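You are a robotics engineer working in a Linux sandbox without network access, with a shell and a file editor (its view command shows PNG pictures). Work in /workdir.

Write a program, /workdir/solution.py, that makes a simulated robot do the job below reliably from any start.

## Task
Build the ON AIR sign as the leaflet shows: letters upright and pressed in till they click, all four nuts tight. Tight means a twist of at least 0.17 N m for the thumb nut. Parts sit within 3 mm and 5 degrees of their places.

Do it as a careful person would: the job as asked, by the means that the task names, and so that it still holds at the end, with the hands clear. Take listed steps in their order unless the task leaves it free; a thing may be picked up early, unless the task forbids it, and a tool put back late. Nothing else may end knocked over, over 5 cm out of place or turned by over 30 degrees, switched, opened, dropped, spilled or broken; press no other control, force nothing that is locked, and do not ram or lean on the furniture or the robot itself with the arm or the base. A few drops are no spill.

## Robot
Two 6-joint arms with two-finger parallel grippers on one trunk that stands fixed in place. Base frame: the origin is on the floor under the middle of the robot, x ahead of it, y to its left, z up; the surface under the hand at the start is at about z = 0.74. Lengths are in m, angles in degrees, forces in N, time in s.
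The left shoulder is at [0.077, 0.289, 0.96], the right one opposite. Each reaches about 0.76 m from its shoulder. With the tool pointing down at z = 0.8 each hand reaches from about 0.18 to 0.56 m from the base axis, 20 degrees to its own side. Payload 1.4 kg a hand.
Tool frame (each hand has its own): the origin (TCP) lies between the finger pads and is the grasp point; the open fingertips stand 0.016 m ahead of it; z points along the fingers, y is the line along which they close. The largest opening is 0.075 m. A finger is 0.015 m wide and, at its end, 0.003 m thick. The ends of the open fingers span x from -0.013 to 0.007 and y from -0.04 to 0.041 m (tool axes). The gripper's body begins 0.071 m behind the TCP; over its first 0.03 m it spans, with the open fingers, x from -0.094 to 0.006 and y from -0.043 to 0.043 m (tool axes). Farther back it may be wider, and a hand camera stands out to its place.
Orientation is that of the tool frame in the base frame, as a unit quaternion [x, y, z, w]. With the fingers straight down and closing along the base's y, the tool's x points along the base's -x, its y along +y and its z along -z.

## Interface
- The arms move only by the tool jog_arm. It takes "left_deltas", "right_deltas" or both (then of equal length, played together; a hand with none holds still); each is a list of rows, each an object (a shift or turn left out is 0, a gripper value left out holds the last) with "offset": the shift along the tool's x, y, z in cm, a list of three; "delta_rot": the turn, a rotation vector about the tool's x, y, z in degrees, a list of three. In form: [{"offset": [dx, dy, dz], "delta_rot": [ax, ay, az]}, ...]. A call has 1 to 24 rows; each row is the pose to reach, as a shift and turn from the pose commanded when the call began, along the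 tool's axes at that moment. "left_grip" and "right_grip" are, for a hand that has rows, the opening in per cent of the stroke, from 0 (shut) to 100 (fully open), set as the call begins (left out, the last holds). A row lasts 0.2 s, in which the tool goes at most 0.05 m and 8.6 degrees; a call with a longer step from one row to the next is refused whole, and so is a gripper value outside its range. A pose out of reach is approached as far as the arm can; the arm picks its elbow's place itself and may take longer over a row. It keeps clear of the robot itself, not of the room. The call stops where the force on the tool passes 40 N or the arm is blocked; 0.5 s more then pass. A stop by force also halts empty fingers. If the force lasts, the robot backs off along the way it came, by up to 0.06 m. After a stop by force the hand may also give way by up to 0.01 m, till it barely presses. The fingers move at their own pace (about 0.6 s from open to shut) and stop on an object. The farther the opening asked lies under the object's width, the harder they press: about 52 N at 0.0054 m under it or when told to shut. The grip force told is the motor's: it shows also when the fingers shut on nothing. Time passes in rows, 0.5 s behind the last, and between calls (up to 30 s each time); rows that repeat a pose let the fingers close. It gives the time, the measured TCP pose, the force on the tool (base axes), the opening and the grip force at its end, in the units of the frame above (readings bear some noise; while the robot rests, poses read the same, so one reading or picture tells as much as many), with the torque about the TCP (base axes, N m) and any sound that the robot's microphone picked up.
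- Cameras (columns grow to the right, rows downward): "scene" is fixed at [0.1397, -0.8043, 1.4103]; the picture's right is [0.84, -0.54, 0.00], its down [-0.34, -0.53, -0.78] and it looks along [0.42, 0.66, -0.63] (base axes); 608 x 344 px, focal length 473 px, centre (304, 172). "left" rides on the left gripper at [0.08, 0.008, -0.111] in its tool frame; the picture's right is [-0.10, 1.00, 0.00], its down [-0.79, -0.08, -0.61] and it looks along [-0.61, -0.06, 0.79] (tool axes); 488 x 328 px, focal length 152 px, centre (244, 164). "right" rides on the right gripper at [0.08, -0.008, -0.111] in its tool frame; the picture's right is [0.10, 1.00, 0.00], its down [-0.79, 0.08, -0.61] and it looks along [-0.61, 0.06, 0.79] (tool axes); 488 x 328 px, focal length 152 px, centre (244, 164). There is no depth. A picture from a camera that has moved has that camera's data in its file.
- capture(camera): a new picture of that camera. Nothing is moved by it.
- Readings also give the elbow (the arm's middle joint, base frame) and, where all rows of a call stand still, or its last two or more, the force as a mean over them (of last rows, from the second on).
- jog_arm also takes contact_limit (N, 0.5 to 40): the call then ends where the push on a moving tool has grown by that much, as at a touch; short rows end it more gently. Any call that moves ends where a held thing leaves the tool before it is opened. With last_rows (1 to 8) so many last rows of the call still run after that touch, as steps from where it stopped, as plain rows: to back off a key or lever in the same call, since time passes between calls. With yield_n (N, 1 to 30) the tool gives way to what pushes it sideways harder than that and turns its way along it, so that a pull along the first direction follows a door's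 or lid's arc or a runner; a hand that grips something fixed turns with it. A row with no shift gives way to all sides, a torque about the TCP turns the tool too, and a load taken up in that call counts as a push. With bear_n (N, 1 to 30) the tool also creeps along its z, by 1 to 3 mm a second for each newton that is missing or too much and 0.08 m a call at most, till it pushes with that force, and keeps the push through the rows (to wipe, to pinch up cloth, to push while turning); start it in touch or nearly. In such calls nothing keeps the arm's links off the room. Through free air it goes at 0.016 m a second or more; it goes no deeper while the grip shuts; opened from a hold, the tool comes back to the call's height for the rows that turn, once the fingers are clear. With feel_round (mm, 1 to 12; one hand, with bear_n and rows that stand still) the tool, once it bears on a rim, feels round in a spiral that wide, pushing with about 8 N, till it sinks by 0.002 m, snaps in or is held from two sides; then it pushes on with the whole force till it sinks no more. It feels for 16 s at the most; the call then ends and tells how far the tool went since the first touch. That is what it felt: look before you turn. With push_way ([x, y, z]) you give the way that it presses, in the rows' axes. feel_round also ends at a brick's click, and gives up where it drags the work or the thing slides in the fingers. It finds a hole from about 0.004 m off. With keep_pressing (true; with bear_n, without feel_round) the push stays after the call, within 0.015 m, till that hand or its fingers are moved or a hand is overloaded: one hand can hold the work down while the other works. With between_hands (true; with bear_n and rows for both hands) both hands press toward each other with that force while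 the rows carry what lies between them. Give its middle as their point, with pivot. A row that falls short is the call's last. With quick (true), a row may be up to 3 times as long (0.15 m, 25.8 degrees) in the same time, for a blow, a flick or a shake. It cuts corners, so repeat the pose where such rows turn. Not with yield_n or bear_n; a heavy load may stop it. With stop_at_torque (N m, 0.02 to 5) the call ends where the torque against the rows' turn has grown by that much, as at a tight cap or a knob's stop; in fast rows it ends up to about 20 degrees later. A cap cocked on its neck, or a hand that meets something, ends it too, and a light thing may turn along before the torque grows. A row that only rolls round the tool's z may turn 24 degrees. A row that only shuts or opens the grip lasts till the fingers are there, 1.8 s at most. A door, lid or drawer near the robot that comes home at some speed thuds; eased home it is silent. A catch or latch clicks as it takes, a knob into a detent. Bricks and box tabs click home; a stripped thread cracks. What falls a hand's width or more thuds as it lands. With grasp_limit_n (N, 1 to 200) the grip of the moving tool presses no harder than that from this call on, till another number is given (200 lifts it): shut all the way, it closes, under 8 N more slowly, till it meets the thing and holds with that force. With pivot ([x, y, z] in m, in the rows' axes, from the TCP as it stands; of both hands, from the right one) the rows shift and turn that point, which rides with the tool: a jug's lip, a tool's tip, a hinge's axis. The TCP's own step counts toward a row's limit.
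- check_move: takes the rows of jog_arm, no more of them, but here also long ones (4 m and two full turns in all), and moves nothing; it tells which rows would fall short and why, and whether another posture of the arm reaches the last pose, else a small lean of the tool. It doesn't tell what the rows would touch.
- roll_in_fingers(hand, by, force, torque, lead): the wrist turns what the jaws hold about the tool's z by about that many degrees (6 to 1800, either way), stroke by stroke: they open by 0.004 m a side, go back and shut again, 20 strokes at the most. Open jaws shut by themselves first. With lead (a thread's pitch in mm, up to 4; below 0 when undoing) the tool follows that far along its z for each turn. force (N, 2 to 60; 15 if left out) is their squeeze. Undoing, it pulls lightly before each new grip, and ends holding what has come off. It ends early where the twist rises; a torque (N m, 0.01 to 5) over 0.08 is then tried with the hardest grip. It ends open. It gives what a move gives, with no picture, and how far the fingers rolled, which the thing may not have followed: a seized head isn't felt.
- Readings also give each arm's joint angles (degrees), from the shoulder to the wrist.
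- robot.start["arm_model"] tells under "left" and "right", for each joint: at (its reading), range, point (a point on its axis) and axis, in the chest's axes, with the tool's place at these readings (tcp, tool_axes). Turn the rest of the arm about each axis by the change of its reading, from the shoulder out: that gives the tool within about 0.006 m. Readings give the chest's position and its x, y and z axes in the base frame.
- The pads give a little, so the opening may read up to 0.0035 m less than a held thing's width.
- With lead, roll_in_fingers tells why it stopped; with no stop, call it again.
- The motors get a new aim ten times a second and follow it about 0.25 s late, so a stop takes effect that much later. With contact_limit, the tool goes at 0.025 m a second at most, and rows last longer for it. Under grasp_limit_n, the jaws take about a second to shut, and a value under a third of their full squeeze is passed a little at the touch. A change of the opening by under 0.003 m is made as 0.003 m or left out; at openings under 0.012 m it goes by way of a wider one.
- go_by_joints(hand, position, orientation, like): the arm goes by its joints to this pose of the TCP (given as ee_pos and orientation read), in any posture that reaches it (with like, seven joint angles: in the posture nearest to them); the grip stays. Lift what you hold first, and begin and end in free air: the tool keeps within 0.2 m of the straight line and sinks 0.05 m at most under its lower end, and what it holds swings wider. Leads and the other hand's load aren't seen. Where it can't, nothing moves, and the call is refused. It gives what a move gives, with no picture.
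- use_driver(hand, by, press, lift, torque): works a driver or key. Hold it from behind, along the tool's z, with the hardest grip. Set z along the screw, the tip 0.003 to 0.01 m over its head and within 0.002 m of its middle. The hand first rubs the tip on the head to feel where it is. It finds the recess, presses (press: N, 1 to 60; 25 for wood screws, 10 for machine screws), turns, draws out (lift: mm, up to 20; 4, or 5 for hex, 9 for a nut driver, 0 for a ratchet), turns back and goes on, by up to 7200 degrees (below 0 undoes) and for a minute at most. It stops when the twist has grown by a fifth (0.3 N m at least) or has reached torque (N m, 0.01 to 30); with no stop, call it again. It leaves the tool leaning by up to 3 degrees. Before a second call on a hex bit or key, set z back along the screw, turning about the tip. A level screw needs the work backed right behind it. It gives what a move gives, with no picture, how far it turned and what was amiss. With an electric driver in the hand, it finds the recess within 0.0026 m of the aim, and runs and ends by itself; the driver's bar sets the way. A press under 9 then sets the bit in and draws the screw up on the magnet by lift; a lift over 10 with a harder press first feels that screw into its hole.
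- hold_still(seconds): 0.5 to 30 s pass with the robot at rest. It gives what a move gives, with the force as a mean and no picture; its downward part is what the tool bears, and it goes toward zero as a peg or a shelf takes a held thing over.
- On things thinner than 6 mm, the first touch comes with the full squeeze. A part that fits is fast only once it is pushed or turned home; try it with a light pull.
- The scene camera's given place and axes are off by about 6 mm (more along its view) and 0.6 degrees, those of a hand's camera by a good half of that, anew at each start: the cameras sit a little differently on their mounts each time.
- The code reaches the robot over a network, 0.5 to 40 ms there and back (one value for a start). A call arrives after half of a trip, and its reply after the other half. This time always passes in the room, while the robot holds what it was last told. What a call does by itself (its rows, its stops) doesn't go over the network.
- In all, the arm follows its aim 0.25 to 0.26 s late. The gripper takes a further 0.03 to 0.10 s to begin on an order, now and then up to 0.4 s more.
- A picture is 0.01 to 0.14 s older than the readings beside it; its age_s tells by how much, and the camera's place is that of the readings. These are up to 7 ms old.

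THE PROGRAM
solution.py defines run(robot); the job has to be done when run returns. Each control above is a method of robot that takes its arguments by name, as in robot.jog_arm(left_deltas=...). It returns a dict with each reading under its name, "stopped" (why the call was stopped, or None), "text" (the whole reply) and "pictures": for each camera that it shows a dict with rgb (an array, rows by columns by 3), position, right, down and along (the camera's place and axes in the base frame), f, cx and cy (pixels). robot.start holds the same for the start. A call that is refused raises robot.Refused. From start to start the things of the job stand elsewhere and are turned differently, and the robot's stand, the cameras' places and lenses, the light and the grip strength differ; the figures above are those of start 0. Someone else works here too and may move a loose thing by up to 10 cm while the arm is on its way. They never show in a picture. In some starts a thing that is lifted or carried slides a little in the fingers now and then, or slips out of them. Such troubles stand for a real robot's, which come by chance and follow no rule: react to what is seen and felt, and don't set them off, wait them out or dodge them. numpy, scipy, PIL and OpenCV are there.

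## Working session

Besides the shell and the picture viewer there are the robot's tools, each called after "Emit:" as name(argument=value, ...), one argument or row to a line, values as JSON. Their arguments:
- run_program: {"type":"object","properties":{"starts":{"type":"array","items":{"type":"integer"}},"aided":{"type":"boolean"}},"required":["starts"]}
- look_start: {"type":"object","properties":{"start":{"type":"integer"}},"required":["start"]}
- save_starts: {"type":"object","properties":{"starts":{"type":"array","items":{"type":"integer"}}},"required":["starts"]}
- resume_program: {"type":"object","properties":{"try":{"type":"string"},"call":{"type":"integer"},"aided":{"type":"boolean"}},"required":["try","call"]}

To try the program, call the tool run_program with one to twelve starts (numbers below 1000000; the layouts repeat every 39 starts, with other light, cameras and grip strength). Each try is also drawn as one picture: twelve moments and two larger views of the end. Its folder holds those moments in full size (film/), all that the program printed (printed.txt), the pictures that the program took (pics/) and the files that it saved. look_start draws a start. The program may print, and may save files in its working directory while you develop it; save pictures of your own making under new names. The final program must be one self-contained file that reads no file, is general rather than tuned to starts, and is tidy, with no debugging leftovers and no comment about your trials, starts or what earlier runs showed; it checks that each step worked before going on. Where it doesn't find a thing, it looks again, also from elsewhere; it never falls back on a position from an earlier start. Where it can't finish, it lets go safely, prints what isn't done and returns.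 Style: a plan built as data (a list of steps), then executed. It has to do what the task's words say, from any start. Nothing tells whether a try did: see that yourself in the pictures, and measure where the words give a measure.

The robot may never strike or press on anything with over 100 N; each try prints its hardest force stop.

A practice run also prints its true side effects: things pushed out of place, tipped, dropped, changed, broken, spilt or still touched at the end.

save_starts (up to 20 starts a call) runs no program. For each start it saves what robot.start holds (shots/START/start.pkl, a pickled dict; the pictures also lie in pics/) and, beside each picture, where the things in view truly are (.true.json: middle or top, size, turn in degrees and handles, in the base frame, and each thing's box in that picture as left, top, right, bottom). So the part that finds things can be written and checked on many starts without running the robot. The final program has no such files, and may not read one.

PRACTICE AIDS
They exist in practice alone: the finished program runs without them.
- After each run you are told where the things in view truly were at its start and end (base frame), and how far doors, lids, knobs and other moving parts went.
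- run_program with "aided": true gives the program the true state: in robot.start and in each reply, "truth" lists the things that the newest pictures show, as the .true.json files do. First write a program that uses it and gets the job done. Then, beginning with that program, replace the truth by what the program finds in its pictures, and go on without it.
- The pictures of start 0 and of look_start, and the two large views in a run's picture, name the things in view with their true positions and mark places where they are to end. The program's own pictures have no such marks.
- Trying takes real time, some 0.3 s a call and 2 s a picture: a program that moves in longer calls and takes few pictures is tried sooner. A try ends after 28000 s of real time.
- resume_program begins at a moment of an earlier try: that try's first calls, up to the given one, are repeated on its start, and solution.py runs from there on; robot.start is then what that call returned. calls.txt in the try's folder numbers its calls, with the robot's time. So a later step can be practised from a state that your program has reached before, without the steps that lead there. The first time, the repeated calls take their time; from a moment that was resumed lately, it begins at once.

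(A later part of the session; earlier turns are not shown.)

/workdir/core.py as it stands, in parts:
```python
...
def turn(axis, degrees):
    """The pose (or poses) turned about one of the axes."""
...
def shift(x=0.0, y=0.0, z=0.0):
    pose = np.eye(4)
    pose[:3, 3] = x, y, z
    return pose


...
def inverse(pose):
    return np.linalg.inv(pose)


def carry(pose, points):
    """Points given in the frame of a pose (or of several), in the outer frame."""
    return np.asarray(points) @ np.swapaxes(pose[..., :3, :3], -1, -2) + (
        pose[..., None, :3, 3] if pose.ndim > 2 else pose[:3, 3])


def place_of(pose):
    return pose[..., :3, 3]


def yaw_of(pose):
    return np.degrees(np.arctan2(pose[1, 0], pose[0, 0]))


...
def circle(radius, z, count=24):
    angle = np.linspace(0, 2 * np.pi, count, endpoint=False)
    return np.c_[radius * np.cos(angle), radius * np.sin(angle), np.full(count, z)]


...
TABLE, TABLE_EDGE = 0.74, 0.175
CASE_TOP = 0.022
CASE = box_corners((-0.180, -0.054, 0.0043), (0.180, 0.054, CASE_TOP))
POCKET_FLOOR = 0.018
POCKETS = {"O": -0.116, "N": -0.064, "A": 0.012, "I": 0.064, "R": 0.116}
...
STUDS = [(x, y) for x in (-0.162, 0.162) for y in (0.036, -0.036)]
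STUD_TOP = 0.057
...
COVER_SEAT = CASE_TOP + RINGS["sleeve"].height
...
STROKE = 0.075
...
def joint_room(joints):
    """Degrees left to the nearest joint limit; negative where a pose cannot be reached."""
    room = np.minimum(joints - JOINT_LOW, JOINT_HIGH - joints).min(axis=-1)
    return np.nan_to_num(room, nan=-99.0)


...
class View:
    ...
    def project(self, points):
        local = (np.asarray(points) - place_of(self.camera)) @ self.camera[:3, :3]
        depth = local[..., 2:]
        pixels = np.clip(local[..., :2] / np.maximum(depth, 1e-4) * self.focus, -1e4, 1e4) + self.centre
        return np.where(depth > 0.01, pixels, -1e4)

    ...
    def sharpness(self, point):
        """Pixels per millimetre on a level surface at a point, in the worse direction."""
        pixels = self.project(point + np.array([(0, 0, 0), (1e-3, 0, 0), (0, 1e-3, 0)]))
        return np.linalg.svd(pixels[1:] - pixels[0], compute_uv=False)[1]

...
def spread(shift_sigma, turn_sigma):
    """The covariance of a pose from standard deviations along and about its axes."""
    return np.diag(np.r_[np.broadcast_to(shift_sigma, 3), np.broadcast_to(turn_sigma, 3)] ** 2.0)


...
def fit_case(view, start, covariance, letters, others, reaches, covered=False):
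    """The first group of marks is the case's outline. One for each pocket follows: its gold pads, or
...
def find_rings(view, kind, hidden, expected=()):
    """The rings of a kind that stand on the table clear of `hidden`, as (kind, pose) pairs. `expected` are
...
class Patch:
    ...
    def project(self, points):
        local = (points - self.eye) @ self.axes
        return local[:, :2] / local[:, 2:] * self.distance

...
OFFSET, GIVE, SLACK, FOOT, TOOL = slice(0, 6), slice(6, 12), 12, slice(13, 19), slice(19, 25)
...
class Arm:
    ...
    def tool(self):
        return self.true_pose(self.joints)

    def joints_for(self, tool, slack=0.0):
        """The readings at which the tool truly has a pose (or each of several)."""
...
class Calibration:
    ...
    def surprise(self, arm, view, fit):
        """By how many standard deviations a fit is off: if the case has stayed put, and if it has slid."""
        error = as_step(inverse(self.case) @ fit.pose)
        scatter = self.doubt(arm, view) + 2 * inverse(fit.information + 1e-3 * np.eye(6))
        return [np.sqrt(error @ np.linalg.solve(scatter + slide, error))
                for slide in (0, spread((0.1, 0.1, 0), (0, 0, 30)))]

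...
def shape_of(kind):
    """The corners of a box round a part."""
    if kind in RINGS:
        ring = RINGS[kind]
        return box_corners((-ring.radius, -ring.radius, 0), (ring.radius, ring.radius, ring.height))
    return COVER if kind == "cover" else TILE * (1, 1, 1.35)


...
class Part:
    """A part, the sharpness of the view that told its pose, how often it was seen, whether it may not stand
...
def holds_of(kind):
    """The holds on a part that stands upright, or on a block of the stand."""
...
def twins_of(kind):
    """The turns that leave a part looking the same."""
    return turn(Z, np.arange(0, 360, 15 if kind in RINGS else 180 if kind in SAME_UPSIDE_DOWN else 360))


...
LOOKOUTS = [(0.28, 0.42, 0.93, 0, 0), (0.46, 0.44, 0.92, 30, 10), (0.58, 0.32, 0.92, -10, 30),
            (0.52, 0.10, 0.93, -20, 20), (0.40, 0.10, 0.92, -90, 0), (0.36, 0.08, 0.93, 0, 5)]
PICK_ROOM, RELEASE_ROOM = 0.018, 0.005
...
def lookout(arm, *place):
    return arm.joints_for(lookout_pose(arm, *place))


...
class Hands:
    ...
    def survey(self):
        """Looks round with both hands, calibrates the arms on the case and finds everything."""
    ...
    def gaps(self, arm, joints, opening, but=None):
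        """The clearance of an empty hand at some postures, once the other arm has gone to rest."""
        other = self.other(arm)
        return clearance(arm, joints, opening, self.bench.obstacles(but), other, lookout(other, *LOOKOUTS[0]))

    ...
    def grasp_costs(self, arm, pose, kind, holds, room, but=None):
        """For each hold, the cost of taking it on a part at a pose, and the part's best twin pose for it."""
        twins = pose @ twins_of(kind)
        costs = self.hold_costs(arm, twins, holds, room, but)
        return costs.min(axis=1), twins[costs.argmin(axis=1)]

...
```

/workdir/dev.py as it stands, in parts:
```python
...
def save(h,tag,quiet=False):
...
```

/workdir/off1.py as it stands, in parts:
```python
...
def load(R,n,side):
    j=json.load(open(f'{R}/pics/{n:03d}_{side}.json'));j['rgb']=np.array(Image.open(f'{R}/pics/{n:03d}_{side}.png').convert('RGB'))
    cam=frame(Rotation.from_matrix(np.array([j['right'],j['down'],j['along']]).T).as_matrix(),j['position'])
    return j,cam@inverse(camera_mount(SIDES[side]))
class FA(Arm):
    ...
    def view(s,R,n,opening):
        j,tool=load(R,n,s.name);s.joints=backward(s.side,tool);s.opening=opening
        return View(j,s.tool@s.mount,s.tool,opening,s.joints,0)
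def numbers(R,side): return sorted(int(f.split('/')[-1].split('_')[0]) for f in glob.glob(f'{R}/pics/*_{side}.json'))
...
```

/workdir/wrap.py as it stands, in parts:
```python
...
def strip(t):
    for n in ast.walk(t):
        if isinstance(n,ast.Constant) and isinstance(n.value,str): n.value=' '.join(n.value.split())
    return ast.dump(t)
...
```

```bash
cd /workdir && cat > cams.py <<'E'
import json,glob,sys
R=sys.argv[1];a,b=int(sys.argv[2]),int(sys.argv[3])
caps=[l.split()[:2] for l in open(R+'/calls.txt') if l.strip().endswith('capture')]
fs=[x for x in sorted((int(f.split('/')[-1].split('_')[0]),f) for f in glob.glob(R+'/pics/*.json')) if x[0]>0]
for (n,f),c in zip(fs,caps):
    if a<=n<=b:
        j=json.load(open(f));print(f.split('/')[-1][:-5],'#'+c[0],c[1],[int(1000*x) for x in j['position']],end=' | ')
E
python3 cams.py runs/098_start248 374 436; echo; sed -n 345,400p runs/098_start248/calls.txt | sed 's/ s jog_arm//' | tr '\n' '|'
```

```text
374_left #333 566.0 [298, 77, 884] | 376_left #335 571.0 [573, 79, 955] | 381_left #340 577.9 [572, 80, 946] | 388_left #346 586.6 [571, 86, 952] | 396_left #354 597.9 [570, 89, 949] | 402_left #360 606.5 [571, 88, 949] | 408_left #366 615.1 [571, 89, 950] | 418_left #375 627.7 [573, 89, 953] | 424_left #381 635.8 [572, 90, 948] | 432_left #389 647.6 [585, 80, 960] | 435_left #391 652.2 [465, 114, 913] | 
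345 586.6|346 586.6 s capture|347 588.9|348 590.6|349 591.8|350 593.5|351 595.4|352 596.8|353 597.9|354 597.9 s capture|355 600.2|356 601.9|357 604.0|358 605.4|359 606.5|360 606.5 s capture|361 608.8|362 610.7|363 612.6|364 614.0|365 615.1|366 615.1 s capture|367 617.3|368 619.2|369 620.3|370 622.1|371 623.8|372 625.3|373 626.6|374 627.7|375 627.7 s capture|376 630.0|377 631.7|378 633.4|379 634.7|380 635.8|381 635.8 s capture|382 638.1|383 639.8|384 641.7|385 643.4|386 644.9|387 645.9|388 647.6|389 647.6 s capture|390 652.2|391 652.2 s capture|392 656.3|393 658.0|394 658.0 s capture|395 661.2|396 661.2 s capture|397 663.8|398 663.9 s capture|399 666.2|400 666.2 s capture|
```

```bash
cd /workdir && cat > probe.py <<'E'
def run(robot):
    s=robot.start
    for side in ('left',):
        print({k:s[k] for k in s if k.startswith(side) and k.split('_',1)[1] in('ee_pos','wrist_force','mean force','gripper_width','joint angles','grip_force')})
    print([l for l in s['text'].split('\n') if 'reach' in l or 'stopped' in l or 'heard' in l])
    r=robot.capture(camera='left')
    for t in r['truth']:
        if t['name'] in('spacer sleeve','sign case') and t['centre'][2]>.76: print(t['name'],t['centre'],t['yaw'],t['tilt'],t['foot_top_z'])
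E
cp probe.py solution.py
```

```text
(no output)
```

Emit:
resume_program(
  try="runs/098_start248",
  call=384,
  aided=true,
)

```text
start 248: the program crashed; ended at 642 s after 0 calls; force stops 0; side effects: ns spacer2 is still touched; picture: runs/099_start248/film.png
truly, at the start (base frame, m): sign case middle [0.475, -0.104, 0.768], turned -91.0 degrees; spacer sleeve middle [0.537, -0.369, 0.75], turned 132.0 degrees; spacer sleeve middle [0.282, -0.218, 0.75], turned 167.0 degrees; spacer sleeve middle [0.661, -0.241, 0.75], turned 38.0 degrees; spacer sleeve middle [0.497, -0.369, 0.75], turned -68.0 degrees; clear cover middle [0.603, -0.027, 0.802], turned -80.0 degrees; red letter tile middle [0.477, 0.14, 0.749], turned 46.0 degrees; orange letter tile middle [0.445, 0.32, 0.749], turned 114.0 degrees; yellow letter tile middle [0.344, 0.104, 0.749], turned 110.0 degrees; green letter tile middle [0.311, 0.246, 0.749], turned -68.0 degrees; blue letter tile middle [0.309, -0.035, 0.749], turned -138.0 degrees; thumb nut middle [0.307, -0.415, 0.747], turned -80.0 degrees; thumb nut middle [0.675, -0.43, 0.747], turned 164.0 degrees; thumb nut middle [0.606, -0.477, 0.747], turned 127.0 degrees; thumb nut middle [0.368, -0.252, 0.747], turned -94.0 degrees; cover stand middle [0.603, -0.027, 0.752], turned -80.0 degrees
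truly, at the end (base frame, m): sign case middle [0.474, -0.104, 0.768], turned -91.0 degrees; spacer sleeve middle [0.537, -0.369, 0.75], turned 132.0 degrees; spacer sleeve middle [0.282, -0.218, 0.75], turned 167.0 degrees; spacer sleeve middle [0.521, 0.061, 0.807], turned -68.0 degrees; spacer sleeve middle [0.497, -0.369, 0.75], turned -68.0 degrees; clear cover middle [0.603, -0.027, 0.802], turned -80.0 degrees; red letter tile middle [0.476, 0.012, 0.766], turned 90.0 degrees; orange letter tile middle [0.475, -0.04, 0.766], turned 89.0 degrees; yellow letter tile middle [0.474, -0.116, 0.766], turned -91.0 degrees; green letter tile middle [0.474, -0.168, 0.766], turned -91.0 degrees; blue letter tile middle [0.473, -0.22, 0.766], turned -91.0 degrees; thumb nut middle [0.307, -0.415, 0.747], turned -80.0 degrees; thumb nut middle [0.675, -0.43, 0.747], turned 164.0 degrees; thumb nut middle [0.606, -0.477, 0.747], turned 127.0 degrees; thumb nut middle [0.368, -0.252, 0.747], turned -94.0 degrees; cover stand middle [0.603, -0.027, 0.752], turned -80.0 degrees
Traceback (most recent call last):
  File "solution.py", line 4, in run
    print({k:s[k] for k in s if k.startswith(side) and k.split('_',1)[1] in('ee_pos','wrist_force','mean force','gripper_width','joint angles','grip_force')})
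                                                       ~~~~~~~~~~~~~~^^^
IndexError: list index out of range
```

```bash
cd /workdir && cat > off2.py <<'E'
from off1 import *
import core
R='runs/098_start248';arms,b=survey(R,shift(.475,-.104,TABLE)@turn(Z,-91));a=arms[0]
print('case',1000*place_of(b.case),yaw_of(b.case))
b.fitted=[Part(l,shift(x,0,POCKET_FLOOR)) for l,x in POCKETS.items()]
hold=[h for h in holds_of('sleeve') if h.pitch==-5][0];felt=inverse(hold.pose)@shift(-.0008)
ims=[]
for n in (376,381,388,396,402,408,418,424,432,497,502,510):
    v=a.view(R,n,.0165 if n not in(432,510) else .023)
    hid=[carry(v.tool@felt,shape_of('sleeve'))]
    doubt=b.calibration.doubt(a,v)*4+spread((0.002, 0.002, 3e-4), (0.05, 0.05, 0.5))
    fit=fit_case(v,b.calibration.case,doubt,b.letters,hid,(5,3,2,1.5))
    print(n,fit.seen,fit.agreed,'sharp %.2f'%v.sharpness(place_of(fit.pose)),np.array(b.calibration.surprise(a,v,fit)),'felt from stud',1000*(place_of(v.tool@felt)-carry(fit.pose,(*STUDS[0],STUD_TOP))),1000*(carry(fit.pose,(*STUDS[0],STUD_TOP))-carry(b.case,(*STUDS[0],STUD_TOP))))
    if n in(388,424):
        im=cv2.resize((v.rgb*200).clip(0,255).astype(np.uint8),None,fx=3,fy=3,interpolation=cv2.INTER_CUBIC)
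        for p in v.project(carry(fit.pose,np.vstack([CASE,[(*s,z) for s in STUDS for z in (CASE_TOP,STUD_TOP)]]))): cv2.circle(im,tuple(int(3*x+1) for x in p),3,(0,255,0),1)
        ims.append(im[100:750,400:1400])
Image.fromarray(np.vstack(ims)).save('m.png')
E
python3 off2.py
```

```text
case [ 478.8 -108.1  740. ] -91.26677882998274
376 [80  3  1  2  5 14] [31  3  1  2  3 10] sharp 0.39 [5.7 0.5] felt from stud [ 0.  -7.  14.7] [2.9 3.6 0.8]
381 [80  3  1  0  6 16] [37  2  1  0  4 11] sharp 0.39 [5.7 1.3] felt from stud [ 0.  -4.3  5.3] [2.9 2.7 1.1]
388 [80  6  0  0  5 15] [44  4  0  0  3  8] sharp 0.38 [6.6 1.6] felt from stud [ 1.9  0.6 11.6] [2.3 2.8 0.8]
396 [80  9  1  0  6 15] [32  9  1  0  4 11] sharp 0.38 [5.1 1. ] felt from stud [0.4 1.5 8.9] [1.2 4.1 0.6]
402 [80  7  1  0  6 15] [33  7  1  0  4 11] sharp 0.38 [5.3 1.4] felt from stud [1.1 1.2 8.3] [2.2 3.8 0.8]
408 [79  6  0  0  5 14] [35  4  0  0  3  5] sharp 0.38 [6.  1.7] felt from stud [0.9 1.2 9.6] [2.4 3.5 0.8]
418 [80  8  0  0  5 15] [30  8  0  0  3 11] sharp 0.38 [5.8 1.4] felt from stud [ 3.5  2.6 12.8] [1.7 4.2 0.7]
424 [79  8  0  0  5 15] [33  8  0  0  3  9] sharp 0.38 [6.7 1.2] felt from stud [2.1 2.3 7.9] [2.1 4.4 0.8]
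432 [81  9  0  0  1  8] [45  8  0  0  0  2] sharp 0.38 [8.6 1.6] felt from stud [16.  -5.8 18.4] [3.5 4.2 1.1]
497 [82  3  1  2  5 15] [35  2  1  1  3 11] sharp 0.39 [6.6 0.4] felt from stud [ 0.6 -5.9 16.2] [3.2 3.7 0.8]
502 [80  5  1  0  7 16] [47  1  1  0  5  7] sharp 0.39 [8.6 1.8] felt from stud [-0.4 -1.9  5.9] [4.1 3.9 1.4]
510 [83 10  0  0  7 16] [35 10  0  0  5 11] sharp 0.39 [5.7 1.7] felt from stud [ 1.3 -1.2  6.7] [0.8 4.5 0.7]
```

View /workdir/m.png

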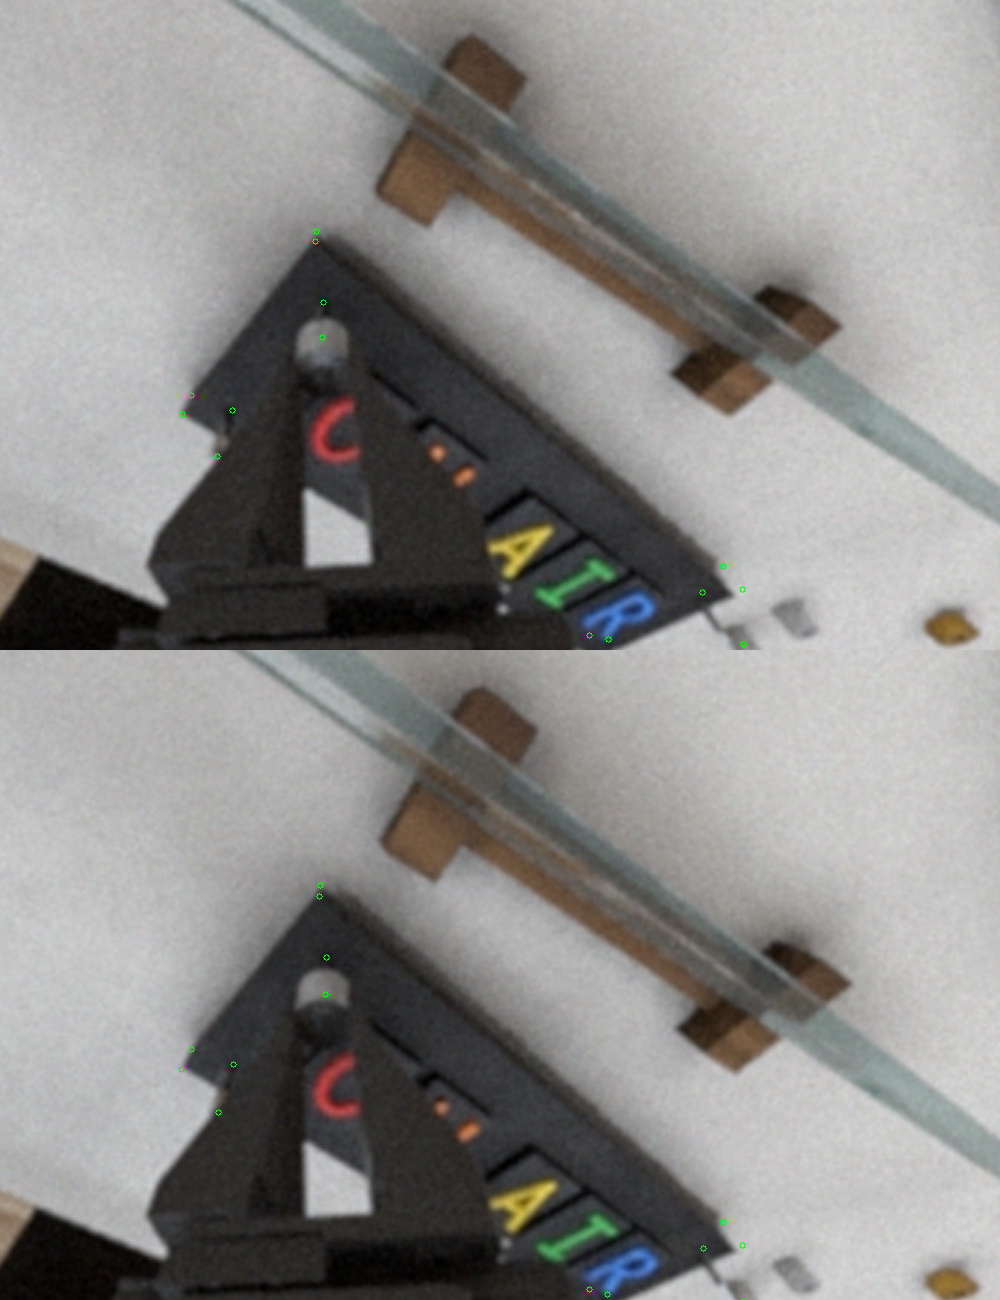

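```bash
cd /workdir && cp sol_final_b.py solution.py && cat src/g_cover.py
```

```text
# ---------------------------------------------------------------------------------------------
# The cover: pinched by its top edge, leant on the far studs, let down on a finger, nudged home
# ---------------------------------------------------------------------------------------------

COVER_BITE = 0.025
COVER_OPENING = 0.036
COVER_EASED = 0.006
PANE_SHADE = 0.72
SLIDES, PULLS = np.unique(np.outer((-1, 1), (0, 0.04, 0.07, 0.15, 0.19, 0.225))), (0, -0.016, 0.016, -0.032, 0.032)
OFF_BLOCK = COVER[-1, X] - STAND_BAR[-1, X]
STAND_LEEWAY, CASE_LEEWAY = 0.035, 0.02
COVER_ON_STUDS = STUD_TOP + COVER_THICKNESS / 2
COVER_RIM = along(COVER[[1, 3, 7, 5, 1]], 0.02)[0]
NEAR_EDGE = shift(0, COVER[0, Y], COVER[0, Z])
SAFE_TILT, LEAN_SHORT = 12, 0.0035
HOOKED, HOOKED_PLAY = (0, 0.0008), (0.003, 0.0022)
HOLES = np.array([(x, y, -COVER_THICKNESS / 2) for x, y in STUDS])
LEANS, TILTS = np.array([0, 4, 8, 12, 16, 20, 25]), np.array([8, 12, 16, 20, 24, 28, 32])


def cover_holds():
    """Tool poses on the cover's top edge that keep the hand's body off it, and how much each strains the pinch."""
    poses, costs = [], []
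    for x, slant, flip in itertools.product(np.arange(-0.12, 0.121, 0.02), range(-80, 81, 10), (0, 180)):
        pose = turn(Z, slant) @ turn(X, -90) @ turn(Z, flip)
        pose = shift(x, COVER[0, 1] + COVER_BITE - carry(pose, FINGER_FACE)[:, 1].max()) @ pose
        balls = carry(pose, HAND_BALLS[:, :3])
        gap = (norm((np.abs(balls) - COVER[-1]).clip(0)) - HAND_BALLS[:, 3]).min()
        if gap > 0.004 and pose[1, 3] > COVER[0, 1] - 0.002:
            poses.append(pose)
            costs.append((x / 0.04) ** 2 + abs(slant) / 40)
    return np.array(poses), np.array(costs)


def facing(pose):
    """A pose, or its twin, with the y axis pointing away from the robot."""
    return pose @ turn(Z, 180 * (pose[0, 1] < 0))


def tipped_cover(stand, lean):
    """The cover's pose (or poses) when its stand is tipped toward the robot."""
    return facing(stand) @ shift(y=STAND[0, 1]) @ turn(X, lean) @ shift(y=-STAND[0, 1]) @ COVER_IN_STAND


def leaning_cover(case, tilt):
    """The cover's pose (or poses) with its far holes over the far studs and its near edge raised."""
    far = STUDS[0][1]
    return facing(case) @ shift(0, far, STUD_TOP) @ turn(X, -tilt) @ shift(0, -far, COVER_THICKNESS / 2)


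def bearing(case, hold, tilt, flatter, opening):
    """The tool's pose, still at its first tilt, when the leaning cover has come down to a flatter one and
    has its near edge on the lower finger of the opened jaws."""
    edge = leaning_cover(case, flatter) @ NEAR_EDGE @ turn(X, flatter - tilt)
    return edge @ shift(z=(opening - COVER_THICKNESS) / 2) @ inverse(NEAR_EDGE) @ hold


def wedging(case, hold, tilt):
    """How far the fingers reach onto the cover, and the opening and the tool's pose at which the leaning cover
    has come down to a safe tilt and is wedged in the jaws."""
    bite, flatter = max(COVER_BITE, carry(hold, FINGER_FACE)[:, Y].max() - COVER[0, Y]), min(tilt, SAFE_TILT)
    opening = COVER_THICKNESS + bite * np.tan(np.radians(tilt - flatter))
    return bite, opening, bearing(case, hold, tilt, flatter, opening)


def letting_down(case, hold, tilt, steeper, bite=COVER_BITE):
    """The tool's poses when, with open jaws, the lower finger has let the cover down flat, has sunk from
    under it, and has been drawn out while turning `steeper`."""
    flat, level = bearing(case, hold, tilt, 0, STROKE), leaning_cover(case, 0)
    tip = level @ NEAR_EDGE @ turn(X, -tilt) @ shift(y=bite)
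    away = shift(*-(bite * np.cos(np.radians(tilt)) + 0.007) * level[:3, Y])
    return flat, shift(z=-0.008) @ flat, shift(z=-0.008) @ away @ tip @ turn(X, -steeper) @ inverse(tip) @ flat


def cover_costs(hands, arm, tools, opening):
    return hands.costs(arm, tools, opening, "cover", (0.001, 0.012, 2.2))


def laying_ways(hands, arm, holds):
    """For each hold, the cost of laying the cover with it, the tilt and how much steeper the hand leaves."""
    case, steepers = hands.bench.case, np.array([0, 12, 24, 36])
    lean = cover_costs(hands, arm, leaning_cover(case, TILTS)[:, None] @ holds, COVER_THICKNESS)
    lean += (TILTS[:, None] / 16) ** 3
    costs = np.full((len(TILTS), len(steepers), len(holds)), np.inf)
    for index, tilt in enumerate(TILTS):
        useful = np.isfinite(lean[index])
        if useful.any():
            ways = np.array([letting_down(case, holds[useful], tilt, steeper) for steeper in steepers])
            sunk, out = (cover_costs(hands, arm, tools, STROKE) for tools in (ways[0, 1], ways[:, 2]))
            costs[index][:, useful] = lean[index, useful] + 0.5 * (sunk + out) + steepers[:, None] / 24
    tilt, steeper = np.unravel_index(costs.reshape(-1, len(holds)).argmin(axis=0), costs.shape[:2])
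    return costs.min(axis=(0, 1)), TILTS[tilt], steepers[steeper]


def taking_way(hands):
    """The arm that takes the cover, its hold, how far it has to tip the stand to reach, and how it lays it."""
    (holds, hold_costs), ways = cover_holds(), []
    for arm in hands.arms:
        pinched = tipped_cover(hands.bench.stand, LEANS)[:, None] @ holds
        met = pinched.copy()
        met[..., :3, 3] = place_of(pinched[0])
        take = cover_costs(hands, arm, met, COVER_OPENING) + (LEANS[:, None] / 6) ** 1.5
        take += 0.5 * strain(arm.joints_for(shift(-0.006, 0, 0.025) @ met))
        useful = np.flatnonzero(np.isfinite(take.min(axis=0)))
        if len(useful):
            costs, tilts, steepers = laying_ways(hands, arm, holds[useful])
            costs += take.min(axis=0)[useful] + hold_costs[useful]
            best = costs.argmin()
            ways.append((costs[best], arm, holds[useful[best]],
                         LEANS[take[:, useful[best]].argmin()], (tilts[best], steepers[best])))
    cost, *way = min(ways, key=lambda way: way[0], default=[np.inf])
    if not np.isfinite(cost):
        raise Setback("the cover cannot be reached")
    return way


def hole_errors(cover):
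    """For a cover's pose in the case's frame, the way from each hole to its seat on a stud."""
    return HOLES * (1, 1, 0) + (0, 0, COVER_SEAT) - carry(cover, HOLES)


def see_cover(hands, arm, expected):
    """The pose of the cover, over the case or on it, in the case's frame. `expected` is in that frame too."""
    view, other = arm.picture(), hands.other(arm)
    shapes = [on_finger(FINGER, sign, other.opening) for sign in (-1, 1)] + [GRIPPER_BODY]
    hand = [carry(other.tool, shape) for shape in shapes]
    fits = []
    for x, y in itertools.product((0, -0.012, 0.012, -0.024, 0.024), (0, -0.012, 0.012)):
        start = hands.bench.case @ expected @ shift(x, y)
        fits.append(fit_cover(view, PANE, start, spread(0.008, (5, 2, 3)), hand, (8, 5, 3, 2, 1.5), PANE_SHADE))
        if fits[0].share() > 0.85:
            break
    fit = max(fits, key=lambda fit: fit.agreed.sum())
    if fit.agreed.sum() < 35 or fit.share() < 0.6:
        raise Setback("the cover is not seen where it should be")
    seen = inverse(view.tool) @ fit.pose
    case = hands.bench.see_case(arm, view, hand, fit.pose)
    cover = inverse(hands.bench.case if case is None else case) @ view.tool @ seen
    if hole_errors(cover)[:, Z].max() > 0.013:
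        raise Setback("the cover is not seen over the studs")
    return cover


def pinch_cover(hands, arm, hold, lean):
    """Shuts the fingers on the top edge of the standing cover."""
    bench = hands.bench
    pinched = tipped_cover(bench.stand, lean) @ hold
    met = frame(pinched[:3, :3], place_of(tipped_cover(bench.stand, 0) @ hold))
    above = arm.way_up(arm.joints_for(met), met[2, 3] + 0.04)
    hands.travel(arm, above[-1], COVER_OPENING)
    before = bench.stand
    if not bench.see_stand([hands.watch(carry(before @ COVER_IN_STAND, COVER_RIM), [hands.other(arm)]).picture()]):
        raise Setback("the cover is not where it was")
    if flat_gap(before, bench.stand) > 0.008:
        raise Setback("the cover has been moved")
    hands.rest(hands.other(arm))
    arm.follow(above[::-1])
    arm.follow(arm.line(pinched), opening=0, rest=3, grasp_limit_n=200)
    bench.cover_handled = True
    if not 0.001 < arm.opening < 0.008:
        raise Setback("the cover is not in the fingers")


def shifting_ways(hands):
    """The ways to pull the standing cover across with its stand and then slide it along, that touch nothing else.
    Each is a cost, the arm, its hold, and how far the cover has then been slid and the stand moved in all.
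    A cover that has left one of the blocks pushes the stand along when it comes back."""
    bench, (holds, hold_costs) = hands.bench, cover_holds()
    things = [(bench.case, CASE), (bench.leaflet, LEAFLET)] + [(part.pose, shape_of(part.kind)) for part in bench.loose]
    things = spatial.KDTree(np.vstack([carry(pose, surface_points(corners, 0.005))[:, :2] for pose, corners in things]))
    blocks = carry(bench.rack, np.vstack([surface_points(piece) for piece in STAND_PIECES]))
    edge, tools = carry(bench.stand @ COVER_IN_STAND, COVER_RIM), tipped_cover(bench.stand, 0) @ holds

    def costs_after(by):
        return np.array([cover_costs(hands, arm, shift(*by) @ tools, COVER_OPENING) +
                         0.5 * strain(arm.joints_for(shift(*by + (-0.006, 0, 0.025)) @ tools)) for arm in hands.arms])

    at_first = costs_after(np.zeros(3)) + hold_costs
    for slid, moved in itertools.product(np.outer(SLIDES, bench.stand[:3, X]), np.outer(PULLS, bench.stand[:3, Y])):
        pull, by = moved - bench.moved, moved - bench.moved + slid - bench.slid
        outward = bench.slid / max(norm(bench.slid), 1e-6)
        pushed = outward * min(slid @ outward - OFF_BLOCK, 0) * (norm(bench.slid) > OFF_BLOCK - 0.01)
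        swept = [np.vstack([blocks, edge]) + way for way in np.linspace(0, pull, 4)]
        swept += [np.vstack([edge + way, blocks + pull + push])
                  for way, push in zip(np.linspace(pull, by, 12), np.linspace(0, pushed, 12))]
        gaps, costs = [things.query(points[:, :2])[0].min() for points in swept], at_first + costs_after(by)
        if norm(by) > 0.01 and min(gaps) >= min(gaps[0] - 0.001, 0.008) and np.isfinite(costs.min()):
            yield costs.min() / 4 + 30 * (norm(by) + norm(pushed)), *hands.cheapest(costs, holds, ""), slid, moved


def look_at_stand(hands):
    hands.bench.see_rack(hands.look(hands.watch(carry(hands.bench.rack, STAND), hands.arms))[0])


def make_room(hands, trouble):
    """Shifts the standing cover if that lessens some trouble, given as a function. Tells whether it did."""
    bench, least, best = hands.bench, trouble() - 3, None
    before = bench.stand, bench.slid, bench.moved
    for cost, arm, hold, slid, moved in list(shifting_ways(hands)) if bench.cover_in_stand else ():
        bench.shift_cover(slid, moved)
        cost += trouble()
        bench.stand, bench.slid, bench.moved = before
        if cost < least:
            least, best = cost, (arm, hold, slid, moved)
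    if best is None:
        return False
    arm, hold, slid, moved = best
    pinch_cover(hands, arm, hold, 0)
    start, pull, by = arm.tool, moved - bench.moved, moved - bench.moved + slid - bench.slid
    for way in (np.zeros(3), pull, by):
        arm.glide(shift(*way[:2], COVER_EASED) @ start, pace=0.15, rest=2)
    arm.glide(shift(*by) @ start)
    bench.shift_cover(slid, moved)
    arm.grip(COVER_OPENING)
    arm.rise(0.04)
    hands.rest(arm)
    bench.see_stand([hands.watch(carry(bench.stand @ COVER_IN_STAND, COVER_RIM), hands.arms).picture()])
    look_at_stand(hands)
    return True


def take_cover(hands):
    """Draws the cover out of its stand."""
    arm, hold, lean, laying = taking_way(hands)
    pinch_cover(hands, arm, hold, lean)
    arm.load, hands.bench.cover_in_stand = Load("cover", inverse(hold), COVER_THICKNESS, laying=laying), False
    hands.bench.case_before_cover = hands.bench.case
    arm.rise(0.035)
    if not arm.holds_load():
        raise Setback("the cover has slipped from the fingers")


def hook_cover(hands, arm, tilt):
    """Leans the held cover on the far studs a little short, and bears down so that it slides until they catch its
    holes. While the other hand sees a hole off its stud, slides the cover that way."""
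    bench, watcher = hands.bench, hands.other(arm)

    def leaning(height):
        short = shift(*-LEAN_SHORT * facing(bench.case)[:2, Y], height)
        return short @ leaning_cover(bench.case, tilt) @ inverse(arm.load.pose)

    def seen():
        cover = see_cover(hands, watcher, inverse(bench.case) @ arm.tool @ arm.load.pose)
        return bench.case @ cover

    hands.travel(arm, arm.joints_for(leaning(0.022)))
    hands.watch(carry(arm.tool @ arm.load.pose, COVER_RIM), [watcher])
    for height, tolerance in ((0.012, 0.004), (0.005, 0.0015)):
        cover = seen()
        arm.load.pose = inverse(arm.tool) @ cover
        Descent(arm, leaning(height), carry(arm.load.pose, HOLES)).alight((tolerance, 0.003))
    arm.glide(leaning(-0.002))
    arm.glide(shift(z=-0.002) @ wedging(bench.case, inverse(arm.load.pose), tilt)[-1], trust=0.0, pace=0.06)
    for _ in range(12):
        cover = seen()
        case = facing(bench.case)
        errors = hole_errors(inverse(case) @ cover)[HOLES[:, Y] > 0, :2] - HOOKED
        if (np.abs(errors) < HOOKED_PLAY).all():
            return hands.rest(watcher)
        slide = case[:2, :2] @ np.clip(0.7 * errors[norm(errors).argmax()], -0.003, 0.003)
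        start, end = arm.joints_for(np.array([arm.tool, shift(*slide) @ arm.tool]))
        arm.send([arm.joints + arm.lead + end - start], pace=0.06)
    raise Setback("the studs do not catch the cover's holes")


def lay_cover(hands, arm):
    """Hooks the held cover on the far studs. Eases the jaws so that it flattens while wedged in them, opens them,
    and draws the lower finger out."""
    bench, (tilt, steeper) = hands.bench, arm.load.laying
    hook_cover(hands, arm, tilt)
    bite, wedge, wedged = wedging(bench.case, inverse(arm.load.pose), tilt)
    flat, sunk, out = letting_down(bench.case, inverse(arm.load.pose), tilt, steeper, bite)
    for opening, pose in zip(np.linspace(max(wedge, 0.012), STROKE, 4), [wedged, *between(wedged, flat, 3)]):
        arm.follow([arm.joints_for(pose)], trust=0.0, opening=opening)
    arm.load, bench.cover = None, shift(z=COVER_ON_STUDS)
    arm.glide(sunk)
    arm.glide(out)
    arm.rise(0.05)


def nudge_cover(hands, holes, way, beyond):
    """Pushes the cover's edge with the side of the fingertips, one way along an axis of the case, until
    some of its holes have dropped or gone a little beyond their studs, or the case is pushed along."""
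    bench, case, depth = hands.bench, hands.bench.case, 0.008
    edge = carry(bench.case @ bench.cover, np.where(way, -way * COVER[-1], HOLES[holes].mean(axis=0) * (0.9, 0.9, -1)))
    ahead = bench.case[:3, :3] @ way
    tips = carry(PRESSES, np.vstack([on_finger(FINGER_BALLS[:, :3], sign, 0) for sign in (-1, 1)]))
    tools = PRESSES.copy()
    foremost = np.where(tips[..., 2] < depth + 0.002, tips @ ahead, -1).max(axis=1)
    tools[:, :3, 3] += edge - (0, 0, depth) - np.outer(foremost + 0.009, ahead)
    costs = [hands.press_costs(arm, tools) + PRESS_TILTS / 15 for arm in hands.arms]
    arm, tool = hands.cheapest(costs, tools, "the cover's edge cannot be reached")
    hands.travel(arm, hands.hover(arm, tool, 0.03), 0.0)
    watcher = hands.watch(carry(bench.case @ bench.cover, COVER_RIM), [hands.other(arm)])
    arm.glide(tool)
    arm.glide(shift(*(0.004 * ahead)) @ tool)
    per_metre = (arm.joints_for(shift(*(0.01 * ahead)) @ tool) - arm.joints_for(tool)) / 0.01
    for _ in range(16):
        bench.cover = see_cover(hands, watcher, bench.cover)
        errors = hole_errors(bench.cover)[holes].mean(axis=0)
        left = errors @ way + beyond
        futile = place_of(arm.tool - tool) @ ahead > 0.035 or flat_gap(case, bench.case) > 0.006
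        if left < 0.0004 or errors[2] > -0.005 or futile:
            break
        arm.send([arm.joints + arm.lead + per_metre * np.clip(0.6 * left, 0.001, 0.005)])
    arm.glide(shift(*(-0.004 * ahead)) @ arm.tool)
    arm.follow(arm.way_up(arm.joints, tool[2, 3] + 0.03))
    bench.cover = see_cover(hands, watcher, bench.cover)
    hands.rest(watcher)


def seat_cover(hands):
    """Nudges the cover wherever it still lies on a stud, until its holes have dropped over all four."""
    bench = hands.bench
    for arm in hands.arms:
        hands.rest(arm)
    expected = shift(z=COVER_ON_STUDS) if bench.cover is None else bench.cover
    bench.cover = see_cover(hands, hands.watch(carry(bench.case @ expected, COVER_RIM), hands.arms), expected)
    for _ in range(14):
        errors = hole_errors(bench.cover)
        if errors[:, Z].min() > -0.005 and norm(errors[:, :2]).max() < 0.008:
            return
        if flat_gap(bench.case_before_cover, bench.case) > CASE_LEEWAY:
            raise Setback("the cover is stuck against the studs, and pushes the case along")
        raised = errors[:, 2] < errors[:, 2].min() + 0.006
        ends = [raised & (side * HOLES[:, 0] > 0) for side in (-1, 1)]
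        choices = [(raised, X)] + [(end, Y) for end in ends if end.any()]
        holes, axis = max(choices, key=lambda choice: abs(errors[choice[0], choice[1]].mean()))
        error = errors[holes, axis].mean()
        nudge_cover(hands, holes, np.sign(error) * np.eye(3)[axis], 0.001 * (abs(error) < 0.001))
    raise Setback("the cover does not drop over the studs")


def fit_cover_on_studs(hands):
    """Brings the cover from wherever it is to its seat on the sleeves."""
    if hands.bench.cover_in_stand:
        take_cover(hands)
    for arm in hands.arms:
        if arm.load:
            lay_cover(hands, arm)
    seat_cover(hands)
    look_at_stand(hands)


def return_stand(hands):
    """Slides the empty stand back by one of its blocks, if it has got far from where it stood."""
    bench, holds = hands.bench, holds_of("block")
    for _ in range(3):
        if flat_gap(bench.stand, bench.home) < STAND_LEEWAY:
            return
        back = shift(*place_of(bench.home - bench.stand))
        cheeks = bench.stand @ np.array([shift(x, y) for x in (-0.09, 0.09) for y in (-0.014, 0.014)])
        tools = np.array([cheek @ hold.pose for hold in holds for cheek in cheeks])
        costs = [hands.hold_costs(arm, cheeks, holds, PICK_ROOM, None).ravel() + strain(arm.joints_for(back @ tools))
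                 for arm in hands.arms]
        arm, tool = hands.cheapest(costs, tools, "the stand cannot be reached")
        hands.travel(arm, hands.hover(arm, tool), holds[0].width + PICK_ROOM)
        Descent(arm, tool).alight((0.004, 0.004))
        arm.grip(0, GRIP_FORCE)
        if abs(arm.opening - holds[0].width) < 0.006:
            arm.glide(back @ tool, pace=0.15, rest=2)
            bench.stand = back @ bench.stand
        arm.grip(holds[0].width + PICK_ROOM)
        arm.rise(HOVER)
        look_at_stand(hands)
    raise Setback("the stand does not go back")
```

View /workdir/runs/098_start266/film.png

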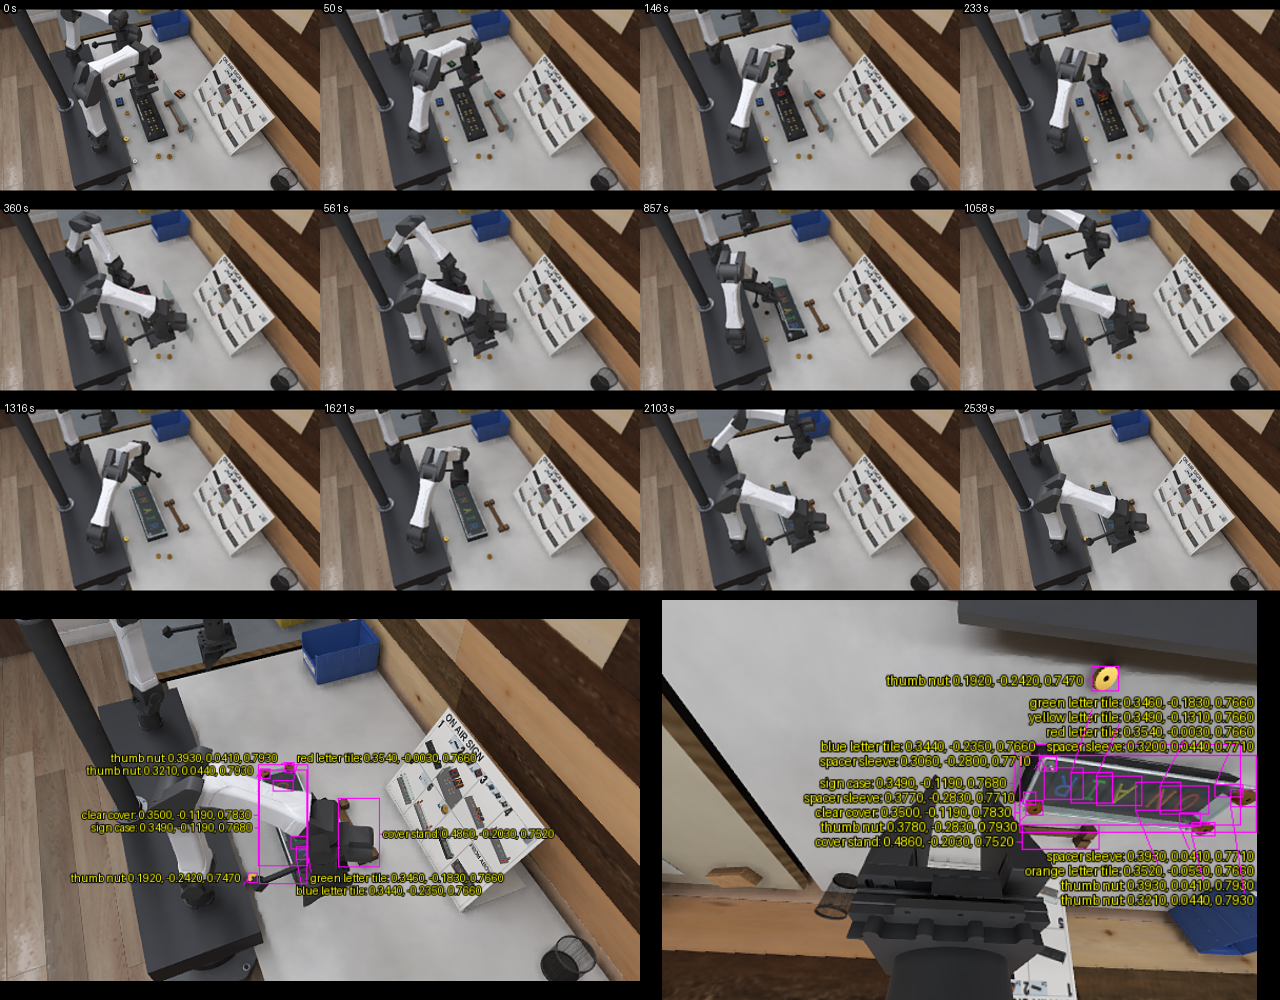

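```bash
cd /workdir && cat > off3.py <<'E'
from off1 import *
import core
class R0: start=None
def hands_for(R,case,stand):
    arms,b=survey(R,case)
    h=Hands.__new__(Hands);h.arms=arms;h.bench=b;h.mishaps=[];b.stand=b.home=stand;b.depth=.7
    for a in arms: a.joints=lookout(a,*LOOKOUTS[0]);a.opening=STROKE
    b.leaflet=shift(.8,0,TABLE)
    return h
if __name__=='__main__':
    R='runs/098_start266';h=hands_for(R,shift(.35,-.12,TABLE)@turn(Z,-93),shift(.486,-.203,TABLE)@turn(Z,-89));b=h.bench
    b.cover=shift(z=COVER_SEAT+.0025);b.cover_in_stand=False
    a=h.arms[1];print(1000*place_of(b.case),a.fault[FOOT]*(1000,1000,1000,1,1,1),a.fault[OFFSET])
    found=[]
    for n in numbers(R,'right')[1:10]:
        v=a.view(R,n,STROKE);found+=[(p,v.sharpness(place_of(p))) for _,p in find_rings(v,'nut',v.gripper) if p[0,3]<.22]
    print([(1000*place_of(p)[:2],round(float(s),2)) for p,s in found])
    holds=holds_of('nut')
    for x in (.18,.185,.19,.195,.2,.205):
        pose=shift(x,-.244,TABLE)
        print(x,[np.round(h.grasp_costs(e,pose,'nut',holds,PICK_ROOM)[0],1) for e in h.arms[1:]])
    pose=shift(.192,-.244,TABLE);tw=pose@twins_of('nut')
    for hold in holds:
        j=a.joints_for(tw@hold.pose);room=joint_room(j);ok=room>-8
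        g=np.full(len(j),np.nan)
        if ok.any(): g[ok]=h.gaps(a,j[ok],hold.width+PICK_ROOM)
        print(hold.pitch,[(15*i,round(float(room[i]),1),round(1000*float(g[i]),1)) for i in np.flatnonzero(ok) if g[i]>-.012])
E
python3 off3.py
```

```text
[ 362.8 -121.1  740. ] [ 4.7  3.3  2.1 -0.2 -0.5 -0. ] [-0.5  0.2 -0.5 -1.2  0.8 -0.1]
[(array([ 202.1, -241.3]), 0.54)]
0.18 [array([inf, inf, inf, inf, inf,  8., inf, inf, inf, inf, inf, inf, inf, inf, inf])]
0.185 [array([inf, inf, inf, inf, inf, 0.5, inf, inf, inf, inf, inf, inf, inf, inf, inf])]
0.19 [array([inf, inf, inf, 7.8, inf, 3.8, inf, inf, inf, inf, inf, inf, inf, inf, inf])]
0.195 [array([inf, inf, inf, 7.9, inf, inf, inf, inf, inf, inf, inf, inf, inf, inf, inf])]
0.2 [array([inf, inf, inf, 7.9, inf, inf, inf, inf, inf, inf, inf, inf, inf, inf, inf])]
0.205 [array([inf, inf, inf, 7.9, inf, inf, inf, inf, inf, inf, inf, inf, inf, inf, inf])]
0 []
-5 [(np.int64(0), 22.4, -5.5), (np.int64(15), 23.1, -7.8), (np.int64(345), 21.0, -7.2)]
5 []
-10 [(np.int64(0), 27.0, 1.1), (np.int64(15), 27.9, -3.3), (np.int64(345), 25.3, -2.7)]
10 []
-17 [(np.int64(0), 33.5, 1.5), (np.int64(15), 34.5, -1.0), (np.int64(30), 34.5, -8.0), (np.int64(330), 28.3, -7.2), (np.int64(345), 31.4, -1.0)]
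17 []
-25 [(np.int64(0), 40.9, -6.7), (np.int64(15), 42.1, -6.7), (np.int64(30), 42.1, -6.7), (np.int64(45), 40.9, -11.4), (np.int64(315), 30.3, -10.6), (np.int64(330), 34.9, -6.7), (np.int64(345), 38.4, -6.7)]
25 []
-33 [(np.int64(0), 40.5, -10.1), (np.int64(15), 39.3, -10.7), (np.int64(30), 39.3, -8.2), (np.int64(45), 40.5, -8.2), (np.int64(315), 36.5, -6.1), (np.int64(330), 41.6, -9.9), (np.int64(345), 43.0, -9.9)]
33 []
-40 [(np.int64(45), 33.8, -11.3), (np.int64(300), 35.8, -11.6), (np.int64(315), 42.2, -7.6)]
40 []
46 []
49 []
```

```bash
cd /workdir && python3 cams.py runs/098_start255 560 900 | tr '|' '\n' | awk '{printf "%s %s %s %s%s%s | ", $1,$2,$3,$4,$5,$6}' | cut -c1-4200
```

```text
562_right #513 840.6 [403,-60,996] | 565_right #516 843.5 [403,-60,996] | 572_right #523 856.7 [424,-123,957] | 580_right #531 870.5 [420,-143,1022] | 589_right #539 884.6 [409,6,957] | 597_right #547 899.1 [426,-38,956] | 600_right #550 902.2 [426,-38,956] | 606_right #556 914.1 [490,-199,954] | 609_right #559 917.1 [490,-199,955] | 616_right #565 928.0 [424,-87,983] | 619_right #568 930.8 [424,-87,983] | 626_right #575 943.6 [477,-164,956] | 629_right #578 946.7 [477,-164,956] | 635_right #584 957.8 [480,-152,986] | 638_right #587 960.8 [480,-152,986] | 648_right #596 973.0 [480,-152,986] | 659_left #607 994.8 [418,168,1024] | 661_left #609 996.7 [468,163,949] | 664_left #612 1002.1 [346,-15,886] | 672_left #620 1013.2 [343,-21,845] | 674_left #622 1017.1 [452,254,913] | 681_left #628 1024.7 [450,252,905] | 694_left #641 1044.2 [503,133,930] | 808_right #751 1307.4 [442,-223,904] | 815_right #758 1317.3 [436,-228,865] | 817_right #760 1321.9 [277,-37,885] | 828_left #770 1339.2 [276,80,912] | 835_left #777 1349.7 [278,78,870] | 840_left #782 1358.7 [180,379,1040] | 842_left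 #784 1361.4 [386,467,1013] | 844_left #786 1363.9 [468,320,978] | 846_left #788 1366.2 [430,152,997] | 848_left #790 1369.5 [384,158,1027] | 850_left #792 1373.6 [260,95,1032] | 853_right #795 1378.3 [186,-394,1035] | 855_right #797 1381.0 [397,-471,1010] | 857_right #799 1383.4 [473,-318,979] | 859_right #801 1385.7 [436,-145,994] | 861_right #803 1388.8 [393,-145,1027] | 863_right #805 1392.9 [253,-97,1027] | 867_left #808 1419.1 [371,90,946] | 870_right #811 1428.8 [275,-73,814] | 880_right #821 1447.1 [328,-31,868] | 882_right #823 1449.3 [318,-37,883] | 893_left #834 1468.2 [318,77,907] |     | 
```

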